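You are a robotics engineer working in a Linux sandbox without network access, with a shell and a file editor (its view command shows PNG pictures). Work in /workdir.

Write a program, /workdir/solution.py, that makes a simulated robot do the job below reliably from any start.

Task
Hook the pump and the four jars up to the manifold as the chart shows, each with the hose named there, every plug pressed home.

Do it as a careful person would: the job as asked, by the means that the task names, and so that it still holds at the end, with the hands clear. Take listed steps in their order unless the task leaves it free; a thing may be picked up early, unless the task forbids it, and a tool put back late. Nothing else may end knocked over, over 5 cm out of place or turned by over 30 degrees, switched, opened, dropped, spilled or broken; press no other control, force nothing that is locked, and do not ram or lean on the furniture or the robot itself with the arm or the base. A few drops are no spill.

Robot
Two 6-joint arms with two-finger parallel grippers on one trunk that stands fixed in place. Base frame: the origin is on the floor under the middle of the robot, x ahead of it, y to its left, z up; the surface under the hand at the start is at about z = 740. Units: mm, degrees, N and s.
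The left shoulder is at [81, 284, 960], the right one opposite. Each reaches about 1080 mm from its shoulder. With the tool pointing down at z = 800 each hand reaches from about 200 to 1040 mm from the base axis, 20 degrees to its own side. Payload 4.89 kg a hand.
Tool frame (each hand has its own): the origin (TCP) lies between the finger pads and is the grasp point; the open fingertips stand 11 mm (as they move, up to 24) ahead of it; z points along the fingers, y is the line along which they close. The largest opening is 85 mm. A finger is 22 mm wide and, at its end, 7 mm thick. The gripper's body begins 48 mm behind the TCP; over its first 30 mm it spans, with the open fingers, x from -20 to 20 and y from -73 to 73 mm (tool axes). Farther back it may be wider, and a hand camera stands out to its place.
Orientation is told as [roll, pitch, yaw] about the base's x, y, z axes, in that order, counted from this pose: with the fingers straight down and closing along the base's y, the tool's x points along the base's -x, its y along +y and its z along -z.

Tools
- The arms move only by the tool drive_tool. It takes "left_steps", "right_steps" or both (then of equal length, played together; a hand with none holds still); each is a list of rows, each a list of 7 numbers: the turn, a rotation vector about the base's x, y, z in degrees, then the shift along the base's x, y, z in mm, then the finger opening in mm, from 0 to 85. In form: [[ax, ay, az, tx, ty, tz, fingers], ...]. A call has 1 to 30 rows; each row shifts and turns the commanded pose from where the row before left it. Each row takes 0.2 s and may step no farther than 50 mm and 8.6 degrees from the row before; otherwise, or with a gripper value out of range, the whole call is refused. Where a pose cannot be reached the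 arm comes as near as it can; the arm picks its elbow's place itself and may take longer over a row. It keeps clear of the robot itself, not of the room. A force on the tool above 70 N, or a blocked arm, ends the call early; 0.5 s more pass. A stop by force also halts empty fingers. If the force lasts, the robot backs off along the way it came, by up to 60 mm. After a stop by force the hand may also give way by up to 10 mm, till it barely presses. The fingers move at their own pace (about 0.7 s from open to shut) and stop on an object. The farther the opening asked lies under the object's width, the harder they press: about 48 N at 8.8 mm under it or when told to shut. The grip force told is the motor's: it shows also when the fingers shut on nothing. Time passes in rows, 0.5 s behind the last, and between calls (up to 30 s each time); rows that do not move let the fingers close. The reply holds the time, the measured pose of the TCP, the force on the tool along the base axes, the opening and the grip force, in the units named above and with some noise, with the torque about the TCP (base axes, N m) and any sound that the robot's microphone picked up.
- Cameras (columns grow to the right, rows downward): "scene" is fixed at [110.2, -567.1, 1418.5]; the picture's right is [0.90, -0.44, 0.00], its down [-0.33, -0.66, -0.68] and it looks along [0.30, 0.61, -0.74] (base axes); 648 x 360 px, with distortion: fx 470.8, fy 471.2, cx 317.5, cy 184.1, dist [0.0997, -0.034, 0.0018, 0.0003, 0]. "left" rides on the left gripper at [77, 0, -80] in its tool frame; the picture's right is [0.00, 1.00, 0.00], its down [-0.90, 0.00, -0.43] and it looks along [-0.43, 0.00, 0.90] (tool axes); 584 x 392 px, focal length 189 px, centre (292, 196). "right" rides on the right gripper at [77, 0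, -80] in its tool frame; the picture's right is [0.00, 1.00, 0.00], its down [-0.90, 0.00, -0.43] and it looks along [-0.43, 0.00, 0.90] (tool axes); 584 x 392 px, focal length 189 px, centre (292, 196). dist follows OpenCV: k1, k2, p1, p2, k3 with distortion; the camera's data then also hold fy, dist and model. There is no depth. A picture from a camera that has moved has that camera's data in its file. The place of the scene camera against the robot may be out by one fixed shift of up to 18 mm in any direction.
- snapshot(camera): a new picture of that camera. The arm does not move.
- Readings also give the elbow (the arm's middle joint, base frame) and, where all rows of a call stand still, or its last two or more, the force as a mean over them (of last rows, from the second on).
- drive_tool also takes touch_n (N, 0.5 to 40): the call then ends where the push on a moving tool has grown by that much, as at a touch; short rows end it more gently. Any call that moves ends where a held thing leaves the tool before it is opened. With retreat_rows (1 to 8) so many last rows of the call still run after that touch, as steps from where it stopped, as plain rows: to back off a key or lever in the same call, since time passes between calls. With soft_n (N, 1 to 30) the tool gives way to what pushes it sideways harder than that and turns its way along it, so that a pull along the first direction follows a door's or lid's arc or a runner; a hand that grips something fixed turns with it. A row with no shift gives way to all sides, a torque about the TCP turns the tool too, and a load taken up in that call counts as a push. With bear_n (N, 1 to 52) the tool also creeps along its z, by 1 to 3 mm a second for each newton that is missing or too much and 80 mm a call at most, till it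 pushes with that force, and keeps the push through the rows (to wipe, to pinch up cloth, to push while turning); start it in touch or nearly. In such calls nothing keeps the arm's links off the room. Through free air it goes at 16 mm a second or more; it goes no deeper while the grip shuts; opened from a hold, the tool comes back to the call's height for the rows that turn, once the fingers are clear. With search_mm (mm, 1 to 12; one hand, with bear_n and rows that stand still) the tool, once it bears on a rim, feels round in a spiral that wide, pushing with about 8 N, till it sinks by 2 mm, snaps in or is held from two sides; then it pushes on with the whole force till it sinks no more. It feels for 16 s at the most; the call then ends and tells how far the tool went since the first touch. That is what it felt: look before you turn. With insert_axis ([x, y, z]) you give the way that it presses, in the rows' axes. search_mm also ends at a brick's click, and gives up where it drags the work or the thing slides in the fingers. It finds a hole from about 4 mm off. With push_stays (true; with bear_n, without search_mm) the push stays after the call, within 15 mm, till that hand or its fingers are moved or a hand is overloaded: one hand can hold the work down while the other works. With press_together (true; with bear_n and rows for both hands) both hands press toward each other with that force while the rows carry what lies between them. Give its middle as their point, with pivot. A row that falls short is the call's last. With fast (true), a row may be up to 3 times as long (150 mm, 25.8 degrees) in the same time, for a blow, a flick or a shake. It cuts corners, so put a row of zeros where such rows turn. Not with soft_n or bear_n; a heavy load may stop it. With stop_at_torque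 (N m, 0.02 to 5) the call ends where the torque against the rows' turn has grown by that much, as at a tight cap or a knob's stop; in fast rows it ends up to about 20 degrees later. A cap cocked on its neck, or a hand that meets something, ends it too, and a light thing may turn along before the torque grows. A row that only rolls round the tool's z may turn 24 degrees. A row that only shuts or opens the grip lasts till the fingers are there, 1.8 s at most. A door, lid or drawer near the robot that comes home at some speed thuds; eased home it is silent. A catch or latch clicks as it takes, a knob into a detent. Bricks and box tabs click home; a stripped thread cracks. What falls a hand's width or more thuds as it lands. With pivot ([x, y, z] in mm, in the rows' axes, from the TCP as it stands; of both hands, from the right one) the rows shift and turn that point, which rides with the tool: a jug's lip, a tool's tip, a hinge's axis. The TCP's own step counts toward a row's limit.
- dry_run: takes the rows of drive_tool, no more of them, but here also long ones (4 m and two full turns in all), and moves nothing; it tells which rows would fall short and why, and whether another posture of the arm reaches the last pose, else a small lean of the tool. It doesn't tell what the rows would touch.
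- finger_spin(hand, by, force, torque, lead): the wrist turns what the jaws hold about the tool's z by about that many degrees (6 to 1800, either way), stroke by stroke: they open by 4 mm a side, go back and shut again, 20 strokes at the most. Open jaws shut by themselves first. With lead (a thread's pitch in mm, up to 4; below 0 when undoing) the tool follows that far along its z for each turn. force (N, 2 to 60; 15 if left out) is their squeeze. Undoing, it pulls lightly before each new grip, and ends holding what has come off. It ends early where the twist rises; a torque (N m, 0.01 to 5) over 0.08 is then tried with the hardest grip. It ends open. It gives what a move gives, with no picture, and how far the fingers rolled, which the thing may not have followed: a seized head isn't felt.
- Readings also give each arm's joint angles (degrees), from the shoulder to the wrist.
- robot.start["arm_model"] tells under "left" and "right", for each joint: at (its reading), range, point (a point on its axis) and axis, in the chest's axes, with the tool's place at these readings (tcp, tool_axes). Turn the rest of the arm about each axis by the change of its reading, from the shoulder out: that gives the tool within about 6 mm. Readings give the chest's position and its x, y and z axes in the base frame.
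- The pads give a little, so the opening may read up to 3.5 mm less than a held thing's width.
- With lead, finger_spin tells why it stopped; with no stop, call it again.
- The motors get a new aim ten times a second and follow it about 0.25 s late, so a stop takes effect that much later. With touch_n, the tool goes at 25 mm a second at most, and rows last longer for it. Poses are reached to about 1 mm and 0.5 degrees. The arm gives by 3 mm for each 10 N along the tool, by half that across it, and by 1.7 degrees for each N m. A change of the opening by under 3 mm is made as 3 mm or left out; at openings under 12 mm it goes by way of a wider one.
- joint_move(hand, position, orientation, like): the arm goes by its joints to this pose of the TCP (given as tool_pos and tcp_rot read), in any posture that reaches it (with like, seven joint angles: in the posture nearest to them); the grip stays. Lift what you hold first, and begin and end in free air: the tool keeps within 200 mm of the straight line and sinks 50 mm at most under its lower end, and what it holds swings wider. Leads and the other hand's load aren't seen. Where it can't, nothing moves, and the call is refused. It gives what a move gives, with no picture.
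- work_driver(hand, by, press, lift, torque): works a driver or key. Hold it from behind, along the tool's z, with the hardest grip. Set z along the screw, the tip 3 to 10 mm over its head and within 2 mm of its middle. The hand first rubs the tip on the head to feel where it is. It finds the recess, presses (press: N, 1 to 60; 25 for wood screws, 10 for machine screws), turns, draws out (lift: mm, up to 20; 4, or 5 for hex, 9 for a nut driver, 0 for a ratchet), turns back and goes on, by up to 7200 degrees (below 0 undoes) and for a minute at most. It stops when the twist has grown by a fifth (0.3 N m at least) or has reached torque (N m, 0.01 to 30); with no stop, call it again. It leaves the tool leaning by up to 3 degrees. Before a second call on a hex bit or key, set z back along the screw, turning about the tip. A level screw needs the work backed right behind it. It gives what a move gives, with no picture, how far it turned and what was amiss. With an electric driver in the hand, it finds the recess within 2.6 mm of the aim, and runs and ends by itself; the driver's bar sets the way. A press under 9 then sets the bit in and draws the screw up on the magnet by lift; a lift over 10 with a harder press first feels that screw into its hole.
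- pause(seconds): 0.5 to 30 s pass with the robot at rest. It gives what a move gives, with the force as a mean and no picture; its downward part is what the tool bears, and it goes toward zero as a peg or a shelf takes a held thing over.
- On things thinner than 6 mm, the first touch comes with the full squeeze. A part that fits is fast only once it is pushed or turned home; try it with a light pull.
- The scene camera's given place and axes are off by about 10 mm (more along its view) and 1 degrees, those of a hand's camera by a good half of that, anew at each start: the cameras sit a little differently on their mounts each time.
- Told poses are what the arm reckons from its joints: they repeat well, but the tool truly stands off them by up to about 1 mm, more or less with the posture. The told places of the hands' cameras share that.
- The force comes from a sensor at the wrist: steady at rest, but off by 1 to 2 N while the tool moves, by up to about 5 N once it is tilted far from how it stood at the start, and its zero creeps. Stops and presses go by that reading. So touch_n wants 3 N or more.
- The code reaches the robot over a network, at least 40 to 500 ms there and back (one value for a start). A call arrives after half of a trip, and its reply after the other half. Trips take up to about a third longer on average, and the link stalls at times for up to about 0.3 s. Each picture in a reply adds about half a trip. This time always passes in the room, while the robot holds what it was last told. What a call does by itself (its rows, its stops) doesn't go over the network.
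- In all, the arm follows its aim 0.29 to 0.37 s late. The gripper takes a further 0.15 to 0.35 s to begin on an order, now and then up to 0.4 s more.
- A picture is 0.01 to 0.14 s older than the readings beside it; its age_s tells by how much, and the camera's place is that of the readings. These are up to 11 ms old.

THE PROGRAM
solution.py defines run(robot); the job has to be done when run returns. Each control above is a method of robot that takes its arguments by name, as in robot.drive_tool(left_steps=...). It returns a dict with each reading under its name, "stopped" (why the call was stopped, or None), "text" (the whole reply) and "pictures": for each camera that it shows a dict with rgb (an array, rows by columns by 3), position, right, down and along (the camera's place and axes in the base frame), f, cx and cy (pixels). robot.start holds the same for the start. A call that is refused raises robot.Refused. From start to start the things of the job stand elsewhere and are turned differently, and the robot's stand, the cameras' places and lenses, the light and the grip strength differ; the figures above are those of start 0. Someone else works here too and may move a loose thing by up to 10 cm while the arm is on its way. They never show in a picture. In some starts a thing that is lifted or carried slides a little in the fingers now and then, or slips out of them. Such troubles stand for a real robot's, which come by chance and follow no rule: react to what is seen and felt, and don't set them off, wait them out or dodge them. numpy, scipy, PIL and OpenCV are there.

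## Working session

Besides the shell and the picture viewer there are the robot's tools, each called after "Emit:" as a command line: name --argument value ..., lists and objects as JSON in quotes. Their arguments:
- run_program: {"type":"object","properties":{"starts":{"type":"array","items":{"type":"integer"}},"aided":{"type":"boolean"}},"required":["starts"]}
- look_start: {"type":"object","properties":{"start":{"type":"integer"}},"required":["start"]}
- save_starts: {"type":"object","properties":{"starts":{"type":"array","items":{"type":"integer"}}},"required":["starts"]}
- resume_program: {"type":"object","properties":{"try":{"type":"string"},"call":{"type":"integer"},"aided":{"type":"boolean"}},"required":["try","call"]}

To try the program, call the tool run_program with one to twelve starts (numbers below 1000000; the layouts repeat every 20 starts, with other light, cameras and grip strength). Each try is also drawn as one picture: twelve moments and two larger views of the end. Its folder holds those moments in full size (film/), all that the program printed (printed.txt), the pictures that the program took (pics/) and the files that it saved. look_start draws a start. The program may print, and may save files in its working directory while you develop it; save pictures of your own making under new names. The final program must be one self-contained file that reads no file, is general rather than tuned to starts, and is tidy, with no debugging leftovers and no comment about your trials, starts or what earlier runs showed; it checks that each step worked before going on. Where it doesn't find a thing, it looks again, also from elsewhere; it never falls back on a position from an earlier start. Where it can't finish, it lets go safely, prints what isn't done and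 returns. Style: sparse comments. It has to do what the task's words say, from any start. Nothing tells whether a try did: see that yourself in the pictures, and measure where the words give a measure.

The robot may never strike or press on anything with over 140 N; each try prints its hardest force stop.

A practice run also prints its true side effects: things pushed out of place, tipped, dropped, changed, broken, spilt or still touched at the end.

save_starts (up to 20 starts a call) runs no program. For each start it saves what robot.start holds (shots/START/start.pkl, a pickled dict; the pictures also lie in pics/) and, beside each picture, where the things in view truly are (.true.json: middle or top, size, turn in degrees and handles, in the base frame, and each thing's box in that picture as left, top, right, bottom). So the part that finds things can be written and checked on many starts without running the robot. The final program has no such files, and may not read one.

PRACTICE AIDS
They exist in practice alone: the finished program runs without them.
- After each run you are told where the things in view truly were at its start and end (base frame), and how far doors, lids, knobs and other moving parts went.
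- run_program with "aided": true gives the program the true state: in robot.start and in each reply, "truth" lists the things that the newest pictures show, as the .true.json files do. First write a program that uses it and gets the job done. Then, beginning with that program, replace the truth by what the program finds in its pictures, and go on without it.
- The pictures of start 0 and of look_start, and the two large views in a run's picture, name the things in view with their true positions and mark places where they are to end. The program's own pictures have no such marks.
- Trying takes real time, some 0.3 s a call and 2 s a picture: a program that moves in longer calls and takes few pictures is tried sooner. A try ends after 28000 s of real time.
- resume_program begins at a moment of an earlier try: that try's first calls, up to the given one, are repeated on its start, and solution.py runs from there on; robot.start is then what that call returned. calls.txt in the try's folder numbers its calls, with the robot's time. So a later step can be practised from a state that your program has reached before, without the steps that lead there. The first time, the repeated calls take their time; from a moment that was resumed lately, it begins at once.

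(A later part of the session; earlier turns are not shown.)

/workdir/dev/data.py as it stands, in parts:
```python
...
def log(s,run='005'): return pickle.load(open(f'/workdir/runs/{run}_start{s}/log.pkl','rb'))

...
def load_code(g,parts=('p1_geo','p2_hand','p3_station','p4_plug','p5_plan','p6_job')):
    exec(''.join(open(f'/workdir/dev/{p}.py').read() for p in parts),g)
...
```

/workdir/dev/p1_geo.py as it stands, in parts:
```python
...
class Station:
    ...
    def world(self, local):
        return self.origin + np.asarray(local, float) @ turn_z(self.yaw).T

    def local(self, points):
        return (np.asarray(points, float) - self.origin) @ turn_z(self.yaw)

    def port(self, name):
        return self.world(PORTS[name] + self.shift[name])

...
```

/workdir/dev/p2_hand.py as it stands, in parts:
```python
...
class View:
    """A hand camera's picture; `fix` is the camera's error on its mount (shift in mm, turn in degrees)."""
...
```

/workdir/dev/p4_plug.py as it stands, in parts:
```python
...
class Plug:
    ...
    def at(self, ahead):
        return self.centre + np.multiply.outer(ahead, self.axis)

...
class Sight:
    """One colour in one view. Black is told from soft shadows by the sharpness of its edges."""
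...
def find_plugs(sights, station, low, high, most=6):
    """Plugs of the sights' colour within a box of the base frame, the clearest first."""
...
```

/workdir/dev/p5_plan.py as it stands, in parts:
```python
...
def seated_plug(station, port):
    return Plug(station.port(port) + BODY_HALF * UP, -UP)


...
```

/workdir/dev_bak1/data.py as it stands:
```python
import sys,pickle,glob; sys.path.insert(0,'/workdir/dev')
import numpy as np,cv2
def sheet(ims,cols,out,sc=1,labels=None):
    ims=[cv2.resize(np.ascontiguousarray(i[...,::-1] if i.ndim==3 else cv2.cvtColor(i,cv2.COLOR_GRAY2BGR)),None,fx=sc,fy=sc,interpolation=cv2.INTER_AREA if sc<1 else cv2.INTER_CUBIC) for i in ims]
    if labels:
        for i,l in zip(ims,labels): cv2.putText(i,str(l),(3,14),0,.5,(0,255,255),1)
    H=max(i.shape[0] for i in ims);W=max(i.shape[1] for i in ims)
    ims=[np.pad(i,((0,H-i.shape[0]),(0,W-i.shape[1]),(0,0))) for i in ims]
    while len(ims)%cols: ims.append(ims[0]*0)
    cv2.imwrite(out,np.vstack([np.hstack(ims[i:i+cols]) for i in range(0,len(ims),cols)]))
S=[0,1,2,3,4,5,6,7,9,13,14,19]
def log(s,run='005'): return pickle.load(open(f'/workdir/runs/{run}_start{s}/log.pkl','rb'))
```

View /workdir/v.png

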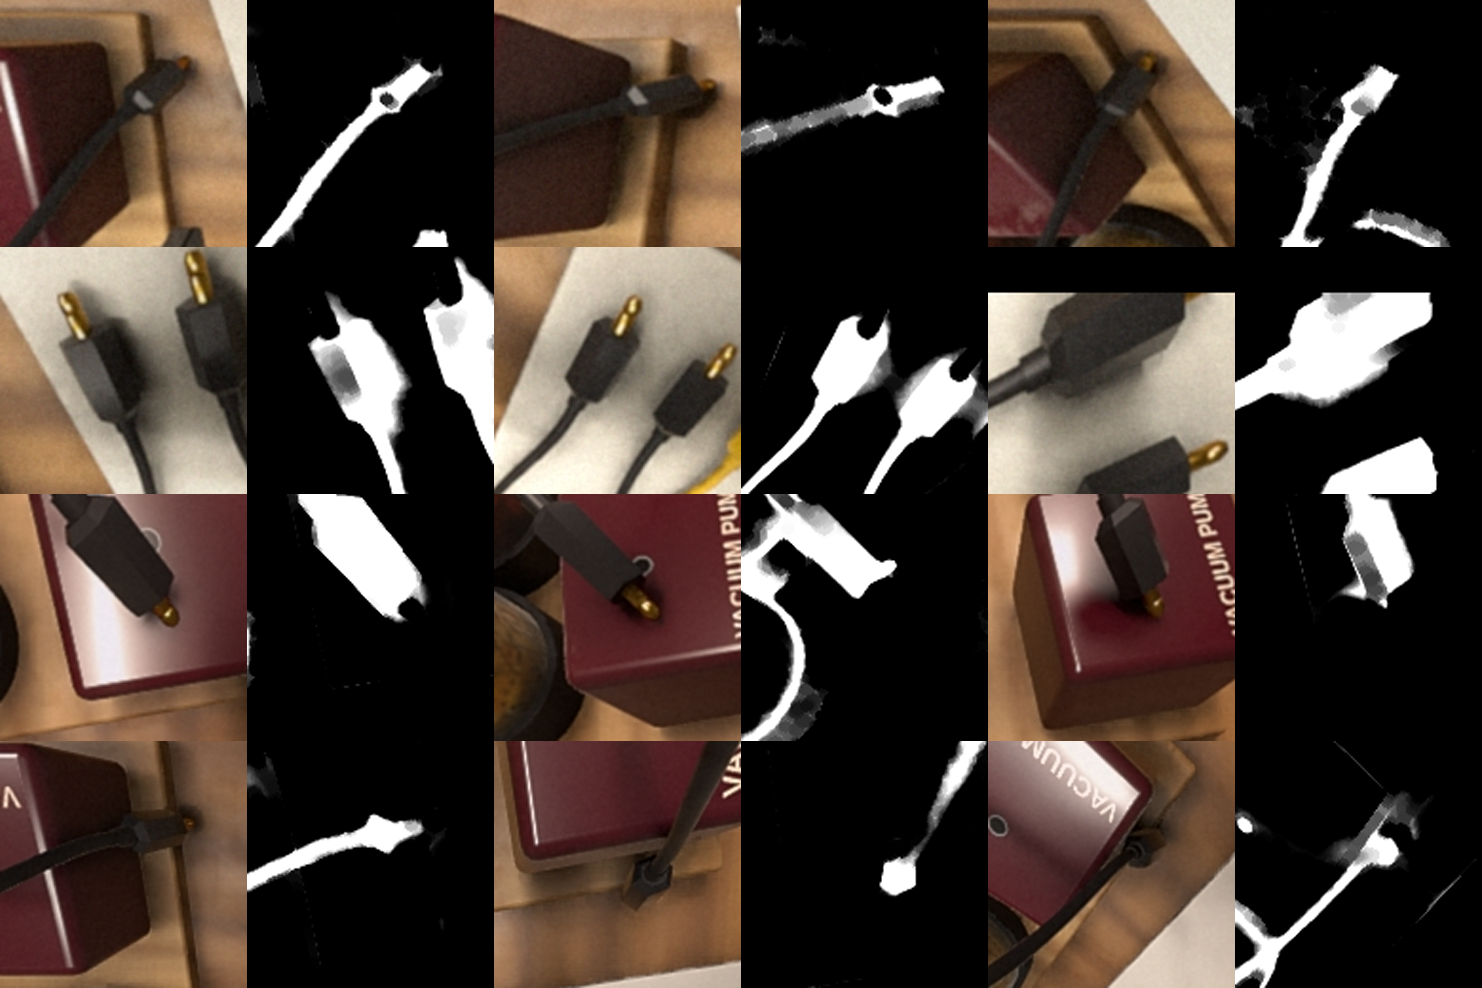

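```bash
cd /workdir/dev; cat > t_b4.py <<'E'
import os; os.environ['OMP_NUM_THREADS']=os.environ['OPENBLAS_NUM_THREADS']='1'
from data import *
load_code(globals()); cv2.setNumThreads(1)
if not os.path.exists('/tmp/bench4.pkl'):
    B=[]
    for d in sorted(glob.glob('/workdir/runs/01[1256]_*'))+['/workdir/runs/017_start213']:
        if not os.path.exists(d+'/log.pkl'): continue
        L=pickle.load(open(d+'/log.pkl','rb')); st=[l for l in L if l['tag']=='calibrated'][1]; st=Station(st['origin'],st['yaw']); n=0
        for i,l in enumerate(L):
            if l['tag']=='found' and l['colour']=='black':
                P=[m for m in L[:i] if m['tag']=='pic'][-3:]
                if '213' in d:
                    if P[-1]['n'] not in (22,28,31): continue
                    T=[(st.world([-77,207,21]),50)]
                else:
                    T=[[t for t in m['truth'] or [] if t['name']=='black hose plug'] for m in P]
                    T=[(np.array(t['centre']),90-t['tilt']) for t in T[0] if all(any(np.linalg.norm(np.array(t['centre'])-u['centre'])<1.6 for u in tt) for tt in T) and np.linalg.norm(np.array(t['centre'])-st.port('PUMP port'))>15]
                T=[t for t in T if np.linalg.norm(t[0][:2]-np.mean([m['pic']['position'][:2] for m in P],0))<200]
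                if T and n<7:
                    n+=1; B.append((d[14:],P[0]['n'],l.get('near'),st.origin,st.yaw,T,[{k:m[k] for k in ('pic','pose','op','fix')} for m in P]))
    pickle.dump(B,open('/tmp/bench4.pkl','wb'))
B=pickle.load(open('/tmp/bench4.pkl','rb'))
def one(b):
    d,n,near,o,yaw,T,P=b; st=Station(o,yaw)
    S=[Sight(View(dict(m['pic'],rgb=cv2.imdecode(m['pic']['png'],1)),m['pose'],m['op'],m['fix']),'black') for m in P]
    c=T[0][0]; w=70 if near==125 else 130
    F=find_plugs(S,st,np.append(c[:2]-w,716),np.append(c[:2]+w,max(856,c[2]+40)))
    F=[f for f in F if np.linalg.norm(f.centre-seated_plug(st,'PUMP port').centre)>20]
    out=[]
    for c,dip in T:
        G=[f for f in F if np.linalg.norm(f.at(6)-c)<12]
        f=max(G,key=lambda p:p.quality) if G else None
        out.append((d,n,near,st.local(c).round(),dip,*((np.linalg.norm(f.at(6)-c),abs(f.dip()-dip),f.quality) if f else (99,99,0))))
    false=max([f.quality for f in F if all(np.linalg.norm(f.at(6)-c)>12 for c,_ in T) and not(f.centre[2]<759 and f.quality>.5 and abs(st.local(f.centre)[1])>240)]+[0])
    return out,false
def bench(name,show=False):
    import multiprocessing as mp
    with mp.get_context('fork').Pool(2) as p: R=p.map(one,B,4)
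    O=[o for r,_ in R for o in r]; F=np.array([f for _,f in R])
    for tag,sel in (('board',lambda o:o[3][1]>235 and o[4]<8),('other',lambda o:not(o[3][1]>235 and o[4]<8))):
        E=np.array([o[5:] for o in O if sel(o)],float)
        print(name,tag,len(E),'err med/p90',np.median(E[:,0]).round(1),np.percentile(E[:,0],90).round(1),'>3mm',(E[:,0]>3).sum(),'dip>10',(E[:,1]>10).sum(),'q<.42',(E[:,2]<.42).sum(),'q p10/med',np.percentile(E[:,2],[10,50]).round(2))
    print(name,'false >.42:',(F>.42).sum(),'>.5:',(F>.5).sum(),'max',F.max().round(2),flush=True)
    if show:
        for o in O:
            if o[5]>3 or o[7]<.45: print('  ',o[0],o[1],o[2],o[3].tolist(),o[4],np.round(o[5:],2).tolist())
if __name__=='__main__': print(len(B)); bench('base',True)
E
time python t_b4.py
```

```text
121
base board 92 err med/p90 1.0 1.9 >3mm 0 dip>10 0 q<.42 0 q p10/med [0.62 0.72]
base other 81 err med/p90 2.2 99.0 >3mm 36 dip>10 31 q<.42 38 q p10/med [0.   0.45]
base false >.42: 5 >.5: 0 max 0.48
   011_start13 24 None [-107.0, 262.0, 15.0] 0 [1.95, 0.0, 0.45]
   011_start13 31 None [-53.0, 141.0, 79.0] 89 [99, 99, 0]
   011_start13 31 None [-95.0, 238.0, 18.0] 29 [10.68, 29.0, 0.41]
   011_start13 34 None [-95.0, 238.0, 18.0] 29 [3.39, 29.0, 0.38]
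   011_start13 37 None [-53.0, 141.0, 79.0] 89 [99, 99, 0]
   011_start13 37 None [-95.0, 238.0, 18.0] 29 [2.21, 5.26, 0.32]
   011_start13 40 None [-53.0, 141.0, 79.0] 89 [99, 99, 0]
   011_start13 40 None [-95.0, 238.0, 18.0] 29 [99, 99, 0]
   011_start13 49 None [-53.0, 141.0, 79.0] 89 [99, 99, 0]
   011_start13 49 None [-95.0, 238.0, 18.0] 29 [2.31, 2.88, 0.39]
   011_start13 52 None [-95.0, 238.0, 18.0] 29 [4.31, 18.01, 0.45]
   011_start15 32 None [-54.0, 140.0, 80.0] 89 [99, 99, 0]
   011_start15 35 None [-94.0, 251.0, 25.0] 56 [1.89, 6.51, 0.38]
   011_start15 38 None [-54.0, 140.0, 80.0] 89 [99, 99, 0]
   011_start15 41 None [-54.0, 140.0, 80.0] 89 [99, 99, 0]
   011_start15 50 None [-54.0, 140.0, 80.0] 89 [99, 99, 0]
   011_start15 53 None [-60.0, 220.0, 19.0] 66 [99, 99, 0]
   011_start19 33 None [-52.0, 140.0, 79.0] 89 [99, 99, 0]
   011_start2 30 None [-53.0, 140.0, 80.0] 89 [99, 99, 0]
   011_start8 30 None [-138.0, 288.0, 22.0] 40 [3.43, 3.64, 0.64]
   011_start8 30 None [-52.0, 140.0, 80.0] 90 [99, 99, 0]
   011_start9 30 None [-53.0, 138.0, 81.0] 90 [99, 99, 0]
   011_start9 36 None [-53.0, 138.0, 81.0] 89 [99, 99, 0]
   011_start9 39 None [-53.0, 138.0, 81.0] 89 [99, 99, 0]
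   011_start9 43 None [-53.0, 138.0, 81.0] 89 [99, 99, 0]
   011_start9 50 None [-53.0, 138.0, 81.0] 90 [99, 99, 0]
   011_start9 53 None [-53.0, 138.0, 81.0] 90 [99, 99, 0]
   012_start27 24 125 [-120.0, 225.0, 21.0] 40 [1.32, 3.29, 0.44]
   012_start27 84 190 [-53.0, 141.0, 79.0] 90 [99, 99, 0]
   012_start27 87 125 [-53.0, 141.0, 79.0] 90 [99, 99, 0]
   012_start27 91 190 [-53.0, 141.0, 79.0] 90 [6.19, 4.32, 0.27]
   012_start29 23 125 [-133.0, 254.0, 19.0] 31 [3.59, 3.38, 0.66]
   015_start40 24 125 [-99.0, 243.0, 18.0] 29 [1.31, 2.78, 0.44]
   015_start40 28 190 [-76.0, 202.0, 23.0] 72 [99, 99, 0]
   015_start40 31 270 [-76.0, 202.0, 23.0] 72 [99, 99, 0]
   015_start40 34 270 [-76.0, 202.0, 23.0] 72 [99, 99, 0]
   015_start47 28 190 [-112.0, 212.0, 24.0] 49 [1.32, 5.09, 0.33]
   015_start47 31 125 [-112.0, 212.0, 24.0] 49 [4.26, 3.33, 0.36]
   015_start47 34 270 [-112.0, 212.0, 24.0] 49 [4.24, 2.2, 0.31]
   016_start41 31 125 [-46.0, 150.0, 84.0] 32 [1.1, 1.96, 0.35]
   016_start41 33 270 [-46.0, 150.0, 84.0] 32 [99, 99, 0]
   017_start213 20 190 [-77.0, 207.0, 21.0] 50 [99, 99, 0]
   017_start213 26 270 [-77.0, 207.0, 21.0] 50 [99, 99, 0]
   017_start213 29 270 [-77.0, 207.0, 21.0] 50 [99, 99, 0]
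real	1m47.044s
user	3m8.158s
sys	0m1.050s
```

```bash
cd /workdir/dev; ls; wc -l p*.py; cat p4_plug.py
```

```text
ba0.py
base.py
c1.py
data.py
dbg.py
dbg12.py
dbg25.py
e1.py
e2.py
e3.py
inj.py
mk.sh
mkfinal.py
mont.py
old_p4.py
p1_geo.py
p2_hand.py
p3_station.py
p4_plug.py
p5_plan.py
p6_job.py
rep.py
t_b2.py
t_b3.py
t_b4.py
t_bench.py
t_blk.py
t_blk2.py
t_col.py
t_ent.py
t_find.py
t_kin.py
t_mv.py
t_oth.py
t_oth2.py
t_pl.py
t_plan.py
t_room.py
t_seat.py
t_sh.py
t_st.py
t_st2.py
t_v.py
t_wall.py
  196 p1_geo.py
  142 p2_hand.py
  111 p3_station.py
  202 p4_plug.py
  213 p5_plan.py
  391 p6_job.py
 1255 total


BODY_HALF, BODY_RADIUS, TIP_AHEAD, BARB_RADIUS = 14.0, 8.9, 26.0, 3.0
RESTING_HEIGHTS = (8.0, 16.0, 22.0, 52.0, 80.0)

# Probes on a plug's outline: place along and across the axis, bulge toward the eye, outward direction.
BODY_PROBES = np.array(
    [(a, s * BODY_RADIUS, 0, 0, s) for s in (-1, 1) for a in np.linspace(-11, 11, 8)]
    + [(e * BODY_HALF, s * y, e * np.sqrt(BODY_RADIUS ** 2 - y * y), e, 0)
       for e in (-1, 1) for s in (-1, 1) for y in (4.8, 5.8, 6.8)]
    + [(-a, s * 3.4, 0, 0, s) for s in (-1, 1) for a in (19, 22, 25)])
BARB_PROBES = np.array([(a, s * BARB_RADIUS, 0, 0, s) for s in (-1, 1) for a in (18, 20, 22, 23.5)]
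                       + [(TIP_AHEAD, y, 0, 1, 0) for y in (-1, 0, 1)])


class Plug:
    """The middle of a plug's body and the direction of its barb."""

    def __init__(self, centre, axis, quality=1.0):
        self.centre, self.axis, self.quality = np.array(centre, float), unit(axis), quality

    def at(self, ahead):
        return self.centre + np.multiply.outer(ahead, self.axis)

    def into(self, pose):
        axes = tool_axes(*pose[3:])
        return Plug((self.centre - pose[:3]) @ axes, self.axis @ axes, self.quality)

    def out_of(self, pose):
        axes = tool_axes(*pose[3:])
        return Plug(pose[:3] + axes @ self.centre, axes @ self.axis, self.quality)

    def dip(self, yaw=None):
        """How far the barb points down, as a hand with this yaw meets it; by default from the hose's side."""
        yaw = azimuth(-self.axis) if yaw is None else yaw
        return np.degrees(np.arctan2(-self.axis[2], -self.axis @ turn_z(yaw)[:, 0]))

    def skew(self, yaw):
        """The sine of the angle between the plug and the pads of a hand with this yaw."""
        return abs(self.axis @ turn_z(yaw)[:, 1])


def ramp(x, zero, one):
    return np.clip((x - zero) / (one - zero), 0, 1)


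def colour_mask(view, colour):
    """0 to 1 for each pixel; reds and yellows are judged against the hue of the wood."""
    hsv = cv2.cvtColor(cv2.GaussianBlur(view.rgb.astype(np.float32) / 255, (0, 0), 0.5), cv2.COLOR_RGB2HSV)
    hue, sat, val = (hsv[..., 0] + 60) % 360 - 60, hsv[..., 1], hsv[..., 2]
    woody = (sat > 0.3) & (val > 0.2) & (hue > 15) & (hue < 35)
    wood = np.median(hue[woody]) if woody.sum() > 3000 else 26.0
    lit = ramp(val, 0.05, 0.09)
    if colour == "red":
        return ramp(hue, wood - 9, wood - 16) * ramp(hue, -9, -3) * ramp(sat, 0.25, 0.45) * lit
    if colour == "yellow":
        return ramp(hue, wood + 6, wood + 11) * ramp(hue, 75, 62) * ramp(sat, 0.4, 0.6) * lit
    if colour == "brass":
        return ramp(hue, wood + 3, wood + 9) * ramp(hue, 75, 62) * ramp(sat, 0.3, 0.6) * lit
    if colour == "green":
        return ramp(hue, 70, 100) * ramp(hue, 175, 155) * ramp(sat, 0.12, 0.32) * lit
    if colour == "blue":
        return ramp(hue, 180, 200) * ramp(hue, 260, 240) * ramp(sat, 0.1, 0.35) * lit
    around = cv2.blur(cv2.morphologyEx(val, cv2.MORPH_CLOSE, np.ones((51, 51), np.uint8)), (15, 15))
    grey = ramp(sat * val / (val + 0.06), 0.36, 0.24)
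    mask = ramp(val / (around + 0.02), 0.6, 0.4) * grey
    return cv2.morphologyEx(mask, cv2.MORPH_CLOSE, cv2.getStructuringElement(cv2.MORPH_ELLIPSE, (7, 7)))


class Sight:
    """One colour in one view. Black is told from soft shadows by the sharpness of its edges."""

    def __init__(self, view, colour):
        self.view, self.black = view, colour == "black"
        self.free = view.free()
        self.mask = colour_mask(view, colour).astype(np.float32)
        self.brass = cv2.morphologyEx(colour_mask(view, "brass").astype(np.float32), cv2.MORPH_CLOSE,
                                      np.ones((3, 3), np.uint8))
        self.dark = -np.log(cv2.GaussianBlur(view.rgb.astype(np.float32), (0, 0), 0.6).mean(-1) + 8)
        self.sums = cv2.integral(self.mask * self.free).astype(np.float32)

    def box_mean(self, uv, half):
        high = np.array(self.mask.shape[::-1])
        (x0, y0), (x1, y1) = (np.clip(np.round(uv + 0.5 + s * half[:, None]), 0, high).astype(int).T
                              for s in (-1, 1))
        s = self.sums
        return (s[y1, x1] - s[y0, x1] - s[y1, x0] + s[y0, x0]) / np.maximum((x1 - x0) * (y1 - y0), 1)

    def lump(self, points):
        """How much a plug-sized lump of the colour shows at each point; NaN where it isn't in view."""
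        uv = self.view.project(points)
        scale = self.view.f / np.maximum(self.view.depth(points), 40)
        score = self.box_mean(uv, 7 * scale) - np.maximum(self.box_mean(uv, 26 * scale) - 0.3, 0)
        return np.where(self.view.sample(self.free, points) > 0.5, score, np.nan)

    def contrast(self, centres, axes, span):
        """For each guess, how well the outlines of body and barb show (0 to 1), and the share in view."""
        ray = unit(centres - self.view.eye)
        side = unit(np.cross(axes, ray) + 1e-9)
        bulge = np.cross(axes, side) * np.sign((axes * ray).sum(-1, keepdims=True))
        frame = np.stack([axes, side, bulge], 1)
        scores = []
        for probes, image in ((BODY_PROBES, self.mask), (BARB_PROBES, self.brass)):
            points, out = centres[:, None] + probes[:, :3] @ frame, probes[:, 3:] @ frame[:, :2]
            pairs = np.stack([points - span * out, points + span * out])
            inside, outside = self.view.sample(image, pairs)
            edge = inside - outside
            if self.black and image is self.mask:
                dark = self.view.sample(self.dark, pairs)
                edge = inside * np.tanh((dark[0] - dark[1]) / 0.6)
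            seen = self.view.sample(self.free, points)
            scores.append((edge * seen).mean(1))
            scores.append(seen.mean(1))
        return np.array(scores)


def outline_score(sights, centres, axes, span):
    body, _, barb, _ = np.mean([sight.contrast(centres, axes, span) for sight in sights], 0)
    return body + 0.45 * barb


def free_moves(plug):
    across = np.linalg.svd(plug.axis[None])[2][1:]
    return np.block([[np.eye(3), np.zeros((3, 3))], [np.zeros((2, 3)), across / 18]])


def level_moves(plug):
    return np.array([[1, 0, 0, 0, 0, 0], [0, 1, 0, 0, 0, 0], [0, 0, 0, *np.cross(UP, plug.axis) / 18]])


def rate_plug(sights, plug):
    """The mean clearness of the outline in the views that have most of the plug in sight."""
    body, body_seen, barb, _ = np.array([s.contrast(plug.centre[None], plug.axis[None], 1.8)[:, 0]
                                         for s in sights]).T
    good = body_seen > 0.6
    if good.sum() < min(2, len(sights)):
        return 0.0
    return float(np.mean(0.75 * body[good] / body_seen[good] + 0.25 * barb[good]))


def fit_plug(sights, plug, moves, spread=4.0, hold=0.0002):
    """Searches round a guess; `moves` holds the allowed changes as rows of shift (mm) and axis."""
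    random = np.random.default_rng(0)
    mean, shape = np.zeros(len(moves)), np.eye(len(moves)) * spread ** 2
    for span in (3.0, 3.0, 2.5, 2.0, 1.6, 1.3, 1.1, 1.0, 1.0):
        x = random.multivariate_normal(mean, shape, 400)
        change = x @ moves
        score = outline_score(sights, plug.centre + change[:, :3], unit(plug.axis + change[:, 3:]), span)
        best = x[np.argsort(hold * np.square(x).sum(1) - score)[:40]]
        shape = (best - mean).T @ (best - mean) / len(best) + 0.03 * np.eye(len(moves))
        mean = best.mean(0)
    change = mean @ moves
    found = Plug(plug.centre + change[:3], plug.axis + change[3:])
    found.quality = rate_plug(sights, found)
    return found


def likely_plug(sights, centre):
    axes = np.array([tool_axes(yaw, dip)[:, 0] for dip in range(-40, 81, 20) for yaw in range(0, 360, 12)]
                    + [UP, -UP])
    centres = np.concatenate([centre + axes * a + UP * z for a in (-5, 0, 5) for z in (-5, 0, 5)])
    axes = np.tile(axes, (9, 1))
    best = np.argmax(outline_score(sights, centres, axes, 3.0) - 0.04 * np.abs(axes[:, 2]))
    return Plug(centres[best], axes[best])


def settle(sights, plug, station):
    """Lays a plug flat on the surface that it is near, where that fits the pictures as well."""
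    heights = station.origin[2] + np.array(RESTING_HEIGHTS)
    z = heights[np.argmin(np.abs(heights - plug.centre[2]))]
    if abs(z - plug.centre[2]) > 4 or abs(plug.dip()) > 9:
        return plug
    flat = Plug([*plug.centre[:2], z], plug.axis * [1, 1, 0])
    flat = fit_plug(sights, flat, level_moves(flat), 1.5)
    return flat if flat.quality > plug.quality - 0.08 else plug


def find_plugs(sights, station, low, high, most=6):
    """Plugs of the sights' colour within a box of the base frame, the clearest first."""
    points = np.stack(np.meshgrid(*(np.arange(a, b, 4.0) for a, b in zip(low, high)), indexing="ij"), -1)
    points = points.reshape(-1, 3)
    lumps = np.array([sight.lump(points) for sight in sights])
    second = np.sort(np.nan_to_num(lumps, nan=-1), axis=0)[-2]
    keep = second > 0.4
    points, score = points[keep], 2 * np.nanmean(lumps[:, keep], axis=0) + second[keep]
    gap = station.distance(points)
    points, score = points[gap > 3], (score - gap / 400)[gap > 3]
    plugs = []
    while len(points) and most:
        most -= 1
        centre = points[score.argmax()]
        near = (np.linalg.norm(points - centre, axis=1) < 14) & (score > score.max() - 0.3)
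        centre = points[near].mean(0)
        plug = likely_plug(sights, centre)
        plug = fit_plug(sights, plug, free_moves(plug))
        turned = Plug(plug.centre, -plug.axis)
        plug = max(plug, fit_plug(sights, turned, free_moves(turned), 2.5), key=lambda p: p.quality)
        if plug.quality > 0.27 and all(np.linalg.norm(plug.centre - p.centre) > 13 for p in plugs):
            plugs.append(settle(sights, plug, station))
        far = np.linalg.norm((points - centre) * [1, 1, 0.6], axis=1) > 18
        points, score = points[far], score[far]
    return sorted(plugs, key=lambda p: -p.quality)
```

```bash
cd /workdir/dev; cat p6_job.py
```

```text
# The chart: each hose's colour and length, the side that it lies on, and its two ports in working order.
CHART = [
    ("black", 330, 1, ("PUMP port", "pump")),
    ("yellow", 470, 1, ("corn jar", "CORN port")),
    ("red", 470, -1, ("BEANS port", "beans jar")),
    ("blue", 470, -1, ("APPLE port", "apple jar")),
    ("green", 470, -1, ("PEAS port", "peas jar")),
]
SEARCH = [(-120, 340, 16), (-80, 180, 16), (40, 330, 16), (-120, 480, 16), (-70, -40, 40), (60, 0, 110)]
FINGER_EDGE = np.array([9.3, 0.0, 22.0])
GIVE = np.array([0.1, 0.1, 0.36])
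TAPS = [(0, 0), (3, 0), (-3, 0), (6, 0), (-6, 0), (0, 3), (0, -3),
        (4, 3), (4, -3), (-4, 3), (-4, -3), (9, 0), (-9, 0)]


class Worker:
    """One hand at work, with the station as this hand's camera has measured it."""

    def __init__(self, hand, hoses):
        self.hand, self.hoses = hand, hoses
        self.station, self.calibrated, self.rechecked = None, False, False
        self.held, self.source = None, None

    def plan(self):
        return Planner(self.hand, self.station, self.hoses)

    def travel(self, goal, hose=None, then=()):
        """Goes to the goal if there is a way to it and on through the poses that are to follow."""
        ways = [[goal]] if self.station is None else self.plan().ways(goal, hose)
        for way in ways[:5]:
            if self.hand.can_follow(way + list(then)):
                note("travel", way=way)
                stopped = self.hand.follow(way, *((18.0, 5.0) if hose else (35.0, 7.0)))
                if stopped:
                    raise Trouble(f"the {self.hand.name} hand was {stopped}")
                return True
        return False

    def park(self):
        parks = self.plan().parks()
        there = any(np.linalg.norm(self.hand.pose() - pose) < 10 for pose in parks)
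        return there or any(self.travel(pose) for pose in parks)

    def look_from(self, poses):
        views = []
        for pose in poses:
            if self.travel(pose):
                if self.hand.opening < 85:
                    self.hand.set_fingers(85.0)
                views.append(self.hand.look())
        return views

    def spot(self):
        """Looks for the station from high above."""
        found = []
        for eye in ([330, 180, 1200], [400, 40, 1220], [420, 280, 1220], [520, 150, 1250]):
            views = self.look_from([self.hand.camera_pose(np.array(eye, float), 0, -12)])
            found += [spot_station(view) for view in views]
            if found and found[-1][1] > 0.6:
                break
        if not found or max(score for _, score in found) < 0.35:
            raise Trouble("the station isn't to be seen")
        note("spot", scores=[score for _, score in found])
        self.station = max(found, key=lambda f: f[1])[0]

    def lookouts(self):
        """Batches of poses from which the ports show: set ones first, then any that the hoses leave free."""
        rough, side, plan = self.station, self.hand.side, self.plan()
        for lift in (0, 60):
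            poses = np.array([self.hand.camera_pose(rough.world(eye) + lift * UP, rough.yaw + yaw, pitch)
                              for eye, yaw, pitch in (
                ((-60, side * 110, 320), -side * 60, -10), ((0, side * 60, 330), -side * 90, 15),
                ((-70, 0, 340), 0, -5), ((-170, 0, 300), 0, -28), ((-60, -side * 110, 320), side * 60, -10))])
            yield poses[plan.airy(poses)]
        for place in ((0, side * 60, 100), (-60, side * 100, 60), (0, 0, 150)):
            yield plan.vantages(rough.world(place), 220)

    def measure(self):
        """Surveys the open ports from several sides, and tells whether they are near where they were thought."""
        hand, views = self.hand, []
        names = [port for hose in self.hoses for port in hose.open_ports()]
        for poses in self.lookouts():
            views += self.look_from(poses)
            if len(views) < 3:
                continue
            station, fix, sightings = survey(views, self.station, names, hand.fix if self.calibrated else None)
            note("calibrated", n=len(sightings), views=len(views), origin=station.origin, yaw=station.yaw, fix=fix)
            if len(sightings) >= max(2 * len(names), 3):
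                self.station, hand.fix = station, fix
                self.calibrated = True
                return True
            if len(views) > 5:
                break
        return False

    def locate(self):
        if not self.measure():
            self.spot()
            if not self.measure():
                raise Trouble("the station's ports aren't to be seen")

    def scan(self, hose, place, nearest, within):
        """The hose's loose plugs round a place, the clearest first, and the sights that show them."""
        sights = [Sight(view, hose.colour) for view in self.look_from(self.plan().vantages(place, nearest))]
        if len(sights) < 2:
            return [], sights
        plugs = find_plugs(sights, self.station, place - [within, within, 40], place + [within, within, 100])
        note("found", colour=hose.colour, near=nearest, plugs=[(self.station.local(p.centre), azimuth(-p.axis), p.dip(), p.quality) for p in plugs[:3]])
        seats = [seated_plug(self.station, port).centre for port in hose.seated]
        return [p for p in plugs if all(np.linalg.norm(p.centre - seat) > 20 for seat in seats)], sights

    def find(self, hose):
        """The hose's loose plugs, the one to take first, and the sights that show them."""
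        places = [self.station.world([x, hose.side * y, z]) for x, y, z in SEARCH]
        if hose.loose is not None:
            places.insert(0, np.append(hose.loose.centre[:2], TABLE_Z + 16))
        for i, place in enumerate(places):
            plugs, sights = self.scan(hose, place, 270 if i else 190, 170)
            if plugs and (plugs[0].quality < 0.7 or hose.colour == "black"):
                guesses, expected = plugs[:2], hose.loose
                for guess in guesses:
                    hose.loose = guess
                    plugs, sights = self.scan(hose, guess.centre, 125, 70)
                    if plugs and plugs[0].quality > 0.42:
                        break
                hose.loose = expected
            plugs = [plug for plug in plugs if plug.quality > max(0.42, 0.7 * plugs[0].quality)]
            if plugs:
                plugs = plugs[:len(hose.open_ports())]
                return sorted(plugs, key=lambda p: abs(self.station.local(p.centre)[1])), sights
        raise Trouble(f"no loose {hose.colour} plug is to be seen")

    def pick(self, hose, port, attempt):
        hand = self.hand
        plugs, sights = self.find(hose)
        if attempt >= 2:
            plugs.reverse()
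        plug, hose.loose = plugs[0], plugs[-1]
        plan = self.plan()
        grasps = plan.grasps(plug, hose, port)
        hand.set_fingers(GAPE if attempt % 2 == 0 else 24.0)
        for cost, tilt, yaw in grasps[attempt:12] + grasps[:attempt]:
            grasp = plan.holding(held_plug(tilt), plug, yaw)
            if self.travel(poised(grasp, tilt, 45), then=[grasp, raised(grasp, 45)]):
                break
        else:
            raise Trouble(f"there is no room to take the {hose.colour} plug")
        note("grasp", cost=cost, tilt=tilt, yaw=yaw)

        close = Sight(hand.look(), hose.colour)
        flat = abs(plug.dip()) < 0.1
        again = fit_plug([close], plug, level_moves(plug) if flat else free_moves(plug), 3.0, 0.0002 if flat else 0.002)
        note("pregrasp", d=again.centre - plug.centre, turn=wrap(azimuth(again.axis) - azimuth(plug.axis)), dip=again.dip(), q=again.quality)
        if again.quality < 0.4 or np.linalg.norm(again.centre - plug.centre) > 7:
            raise Trouble(f"the {hose.colour} plug has moved")
        if flat:
            plug, yaw = again, yaw + wrap(azimuth(again.axis) - azimuth(plug.axis))
        else:
            plug = fit_plug([close, close] + sights, plug, free_moves(plug), 2.0)

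        grasp = plan.holding(held_plug(tilt), plug, yaw)
        hand.follow([poised(grasp, tilt, 24), grasp], step=8, touch_n=5)
        note("down", miss=hand.pose() - grasp, plug=(plug.at(6), plug.dip()))
        if np.linalg.norm(hand.pose()[:3] - grasp[:3]) > (3.5 if attempt < 2 else 6.5):
            raise Trouble(f"the fingers met something beside the {hose.colour} plug")
        self.held, self.source = Plug(plug.into(hand.pose()).centre * [1, 0, 1], held_plug(tilt).axis), grasp
        hand.set_fingers(0.0)
        hose.carried = True
        self.check_grip(hose)
        hand.follow([raised(grasp, 45)], step=12)
        self.check_grip(hose)
        if plug.skew(yaw) > 0.3:
            raise Awkward(f"the {hose.colour} plug was taken askew")

    def holds(self):
        return self.held is not None and 13.5 < self.hand.read("opening") < 21.5

    def check_grip(self, hose):
        if not self.holds():
            raise Trouble(f"the {hose.colour} plug isn't in the fingers")

    def port_shift(self, port):
        """How far the port's hole lies from where it was surveyed."""
        view, place = self.hand.look(), self.station.port(port)
        pixel = find_hole(view, place, 8)
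        if pixel is None and not self.rechecked:
            raise Misplaced(f"the {port} isn't where it was")
        shift = np.zeros(3) if pixel is None else view.on_level(pixel, place[2]) - place
        note("hole", off=None if pixel is None else shift[:2], opening=self.hand.read("opening"))
        return shift * (np.linalg.norm(shift) > 3)

    def push(self, rest, limit, lowest):
        """Pushes straight down in steps of force, till a snap, the limit or the lowest height."""
        hand, snaps = self.hand, self.hand.snaps
        for _ in range(12):
            force = hand.force() - rest
            if force[2] > limit or hand.pose()[2] < lowest or (hand.snaps > snaps and force[2] > 20):
                break
            more = np.clip(min(limit + 6, 61) - force[2], 4, 12)
            if hand.drive([[0, 0, 0, *GIVE * (force * [1, 1, 0] - more * UP), hand.opening]]):
                break
            note("press", off=hand.pose()[:3] - [0, 0, lowest], f=hand.force() - rest, heard=hand.reply.get("heard"))

    def ease(self, rest):
        self.hand.drive([[0, 0, 0, *GIVE * (self.hand.force() - rest - 2 * UP), self.hand.opening]])

    def enter(self, seat, rest):
        """Feels for the port: on its rim the barb stays put under a light push, in its mouth it sinks or sticks."""
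        hand = self.hand
        for ahead, aside in TAPS:
            aim = pose_of(seat[:3] + turn_z(seat[3]) @ [ahead, aside, 0], *seat[3:])
            hand.follow([raised(aim, hand.pose()[2] - aim[2])], step=12)
            if not hand.follow([raised(aim, -8)], step=2, touch_n=5):
                raise Misplaced("the barb meets nothing where the port was")
            touched, snaps = hand.pose()[2], hand.snaps
            note("touch", tap=(ahead, aside), off=hand.pose() - seat, f=hand.force() - rest)
            self.push(rest, 13, touched - 12)
            if not self.holds():
                break
            sunk, height = touched - hand.pose()[2], hand.pose()[2] - seat[2]
            if hand.snaps > snaps or sunk > (0.7 if height < 9 else 1.9):
                return touched
            self.ease(rest)
            tugged = hand.follow([raised(hand.pose(), max(17 - height, 5))], step=2, touch_n=6)
            note("tug", stopped=tugged, f=hand.force() - rest, height=hand.pose()[2] - seat[2])
            if tugged or (hand.force() - rest)[2] < -3:
                return touched
        return None

    def shoulder_pose(self, port, yaw, pitch):
        top = self.station.port(port) + 2 * BODY_HALF * UP
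        return pose_of(top - tool_axes(yaw, pitch) @ FINGER_EDGE, yaw, pitch)

    def press_home(self, port):
        """Presses with the fingertips on either side of the hose till a snap; tells if a plug stands there."""
        hand, snaps = self.hand, self.hand.snaps
        middle = self.shoulder_pose(port, *hand.pose()[3:])
        for ahead, limit in ((0, 52), (1.5, 56), (-1.5, 56)):
            home = pose_of(middle[:3] + turn_z(middle[3]) @ [ahead, 0, 0], *middle[3:])
            hand.follow([raised(home, 15)], step=12)
            hand.set_fingers(10.0)
            rest = hand.force()
            stands = hand.follow([raised(home, -4)], step=2, touch_n=6)
            note("shoulder", off=hand.pose() - home, stands=bool(stands))
            if stands:
                self.push(rest, limit, home[2] - 2.5)
                self.ease(rest)
            hand.set_fingers(GAPE)
            hand.follow([raised(home, 8)])
            if hand.snaps > snaps or not stands:
                break
        return bool(stands) or hand.snaps > snaps

    def withdraw(self):
        """Backs away from a standing plug, by another way if a hose is felt."""
        start = self.hand.pose()
        for way in ([backed(start, WITHDRAWAL)], [backed(start, 30), raised(backed(start, 30), 110)],
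                    [raised(start, 130)]):
            if not self.hand.follow(way, step=10, touch_n=4):
                return
            note("snag", at=self.hand.pose() - start)
            self.hand.follow(way[-2::-1] + [start], step=10)

    def seat(self, hose, port):
        hand = self.hand
        for cost, seat in self.plan().seats(self.held, hose, port)[:8]:
            if self.travel(raised(seat, 62), hose, then=[seat, backed(seat, WITHDRAWAL)]):
                break
        else:
            raise Awkward(f"the {hose.colour} plug can't be seated as it is held")
        note("seat", port=port, turn=seat[3] - self.station.yaw, pitch=seat[4], cost=cost)
        self.check_grip(hose)
        shift = self.port_shift(port)
        self.station.shift[port] += shift @ turn_z(self.station.yaw)
        seat[:3] += shift
        if hand.follow([raised(seat, 24)], step=8, touch_n=7):
            raise Trouble(f"something is in the way over the {port}")
        rest, snaps = hand.force(), hand.snaps
        touched = self.enter(seat, rest)
        if touched is None:
            raise Misplaced(f"the {hose.colour} plug doesn't find the {port}")
        if hand.snaps == snaps:
            self.push(rest, 29, touched - 12)
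        self.ease(rest)
        hand.set_fingers(GAPE)
        self.held, hose.carried, self.rechecked = None, False, False
        stands = hand.snaps > snaps or self.press_home(port)
        self.withdraw()
        note("seated", port=port, stands=stands, snapped=hand.snaps > snaps, pic=hand.look() is None)
        if not stands:
            hose.loose = seated_plug(self.station, port) if hose.seated else hose.loose
            raise Trouble(f"the {hose.colour} plug fell out of the {port}")
        hose.seated.append(port)
        hose.loose = hose.trailing_plug(self.station, hose.loose.centre)
        if hand.snaps == snaps:
            hose.unsure.append(port)

    def press_again(self, hose, port):
        """Comes back to a plug that stands in its port but hasn't snapped."""
        hand, snaps = self.hand, self.hand.snaps
        hand.set_fingers(GAPE)
        for _, seat in self.plan().seats(held_plug(55), hose, port)[:8]:
            over = raised(self.shoulder_pose(port, *seat[3:]), 15)
            if self.travel(backed(over, WITHDRAWAL), then=[over]):
                if not hand.follow([over], step=8, touch_n=4):
                    self.press_home(port)
                self.withdraw()
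                break
        note("again", port=port, snapped=hand.snaps > snaps)
        if hand.snaps > snaps:
            hose.unsure.remove(port)

    def let_go(self, hose):
        """Lays a held plug down again, and lifts the open hand."""
        hand = self.hand
        if self.holds():
            hand.follow([raised(hand.pose(), 35)], step=8, touch_n=8)
            with contextlib.suppress(Trouble):
                self.travel(raised(self.source, 45), hose)
            hand.follow([raised(hand.pose(), self.source[2] - hand.pose()[2])], step=8, touch_n=5)
        if self.held is not None and hose.seated:
            hose.loose = hose.trailing_plug(self.station, self.held.out_of(hand.pose()).centre)
        self.held, hose.carried = None, False
        if hand.opening < 85:
            hand.set_fingers(GAPE)
            hand.follow([poised(hand.pose(), 50, 45) if hand.pose()[4] > 0 else raised(hand.pose(), 45)],
                        step=10, touch_n=5)

    def hook_up(self, hose):
        failures = 0
        while hose.open_ports() and failures < 4:
            port = hose.open_ports()[0]
            try:
                self.pick(hose, port, failures)
                self.seat(hose, port)
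                if port in hose.unsure:
                    self.press_again(hose, port)
                failures = 0
            except Trouble as trouble:
                note("TROUBLE", text=str(trouble))
                failures += 1
                if isinstance(trouble, Awkward):
                    self.source = self.plan().clearing(self.held, hose, self.source)
                self.let_go(hose)
                if isinstance(trouble, Misplaced):
                    self.locate()
                    self.rechecked = True


def work(left, right, hoses):
    left.travel(pose_of([380, 660, 1120], 0, 0))
    right.spot()
    for worker, other in ((right, left), (left, right)):
        other.station = other.station or worker.station
        other.park()
        worker.locate()
    busy = left
    for spare, hose in itertools.product((False, False, True), hoses):
        if not hose.open_ports():
            continue
        worker = left if (hose.side > 0) != spare else right
        if worker is not busy:
            if not busy.park():
                raise Trouble(f"the {busy.hand.name} hand finds no way out")
            if np.linalg.norm(worker.station.origin - busy.station.origin) > 8:
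                worker.station = copy.deepcopy(busy.station)
                worker.measure()
            busy = worker
        worker.hook_up(hose)


def run(robot):
    hoses = [Hose(*line) for line in CHART]
    left, right = (Worker(Hand(robot, name), hoses) for name in HANDS)
    left.hand.other, right.hand.other = right.hand, left.hand
    try:
        work(left, right, hoses)
    except (Trouble, robot.Refused) as trouble:
        print(f"Stopped: {trouble}")
    for worker in (right, left):
        with contextlib.suppress(Trouble, robot.Refused):
            for hose in hoses:
                if hose.carried and worker.held is not None:
                    worker.let_go(hose)
            if worker.station is not None:
                worker.park()
    undone = [f"the {hose.colour} hose isn't in the {port}" for hose in hoses for port in hose.open_ports()]
    undone += [f"the {hose.colour} plug didn't snap in the {port}" for hose in hoses for port in hose.unsure]
    print("Not done: " + "; ".join(undone) if undone else "All ten plugs have snapped home.")
```

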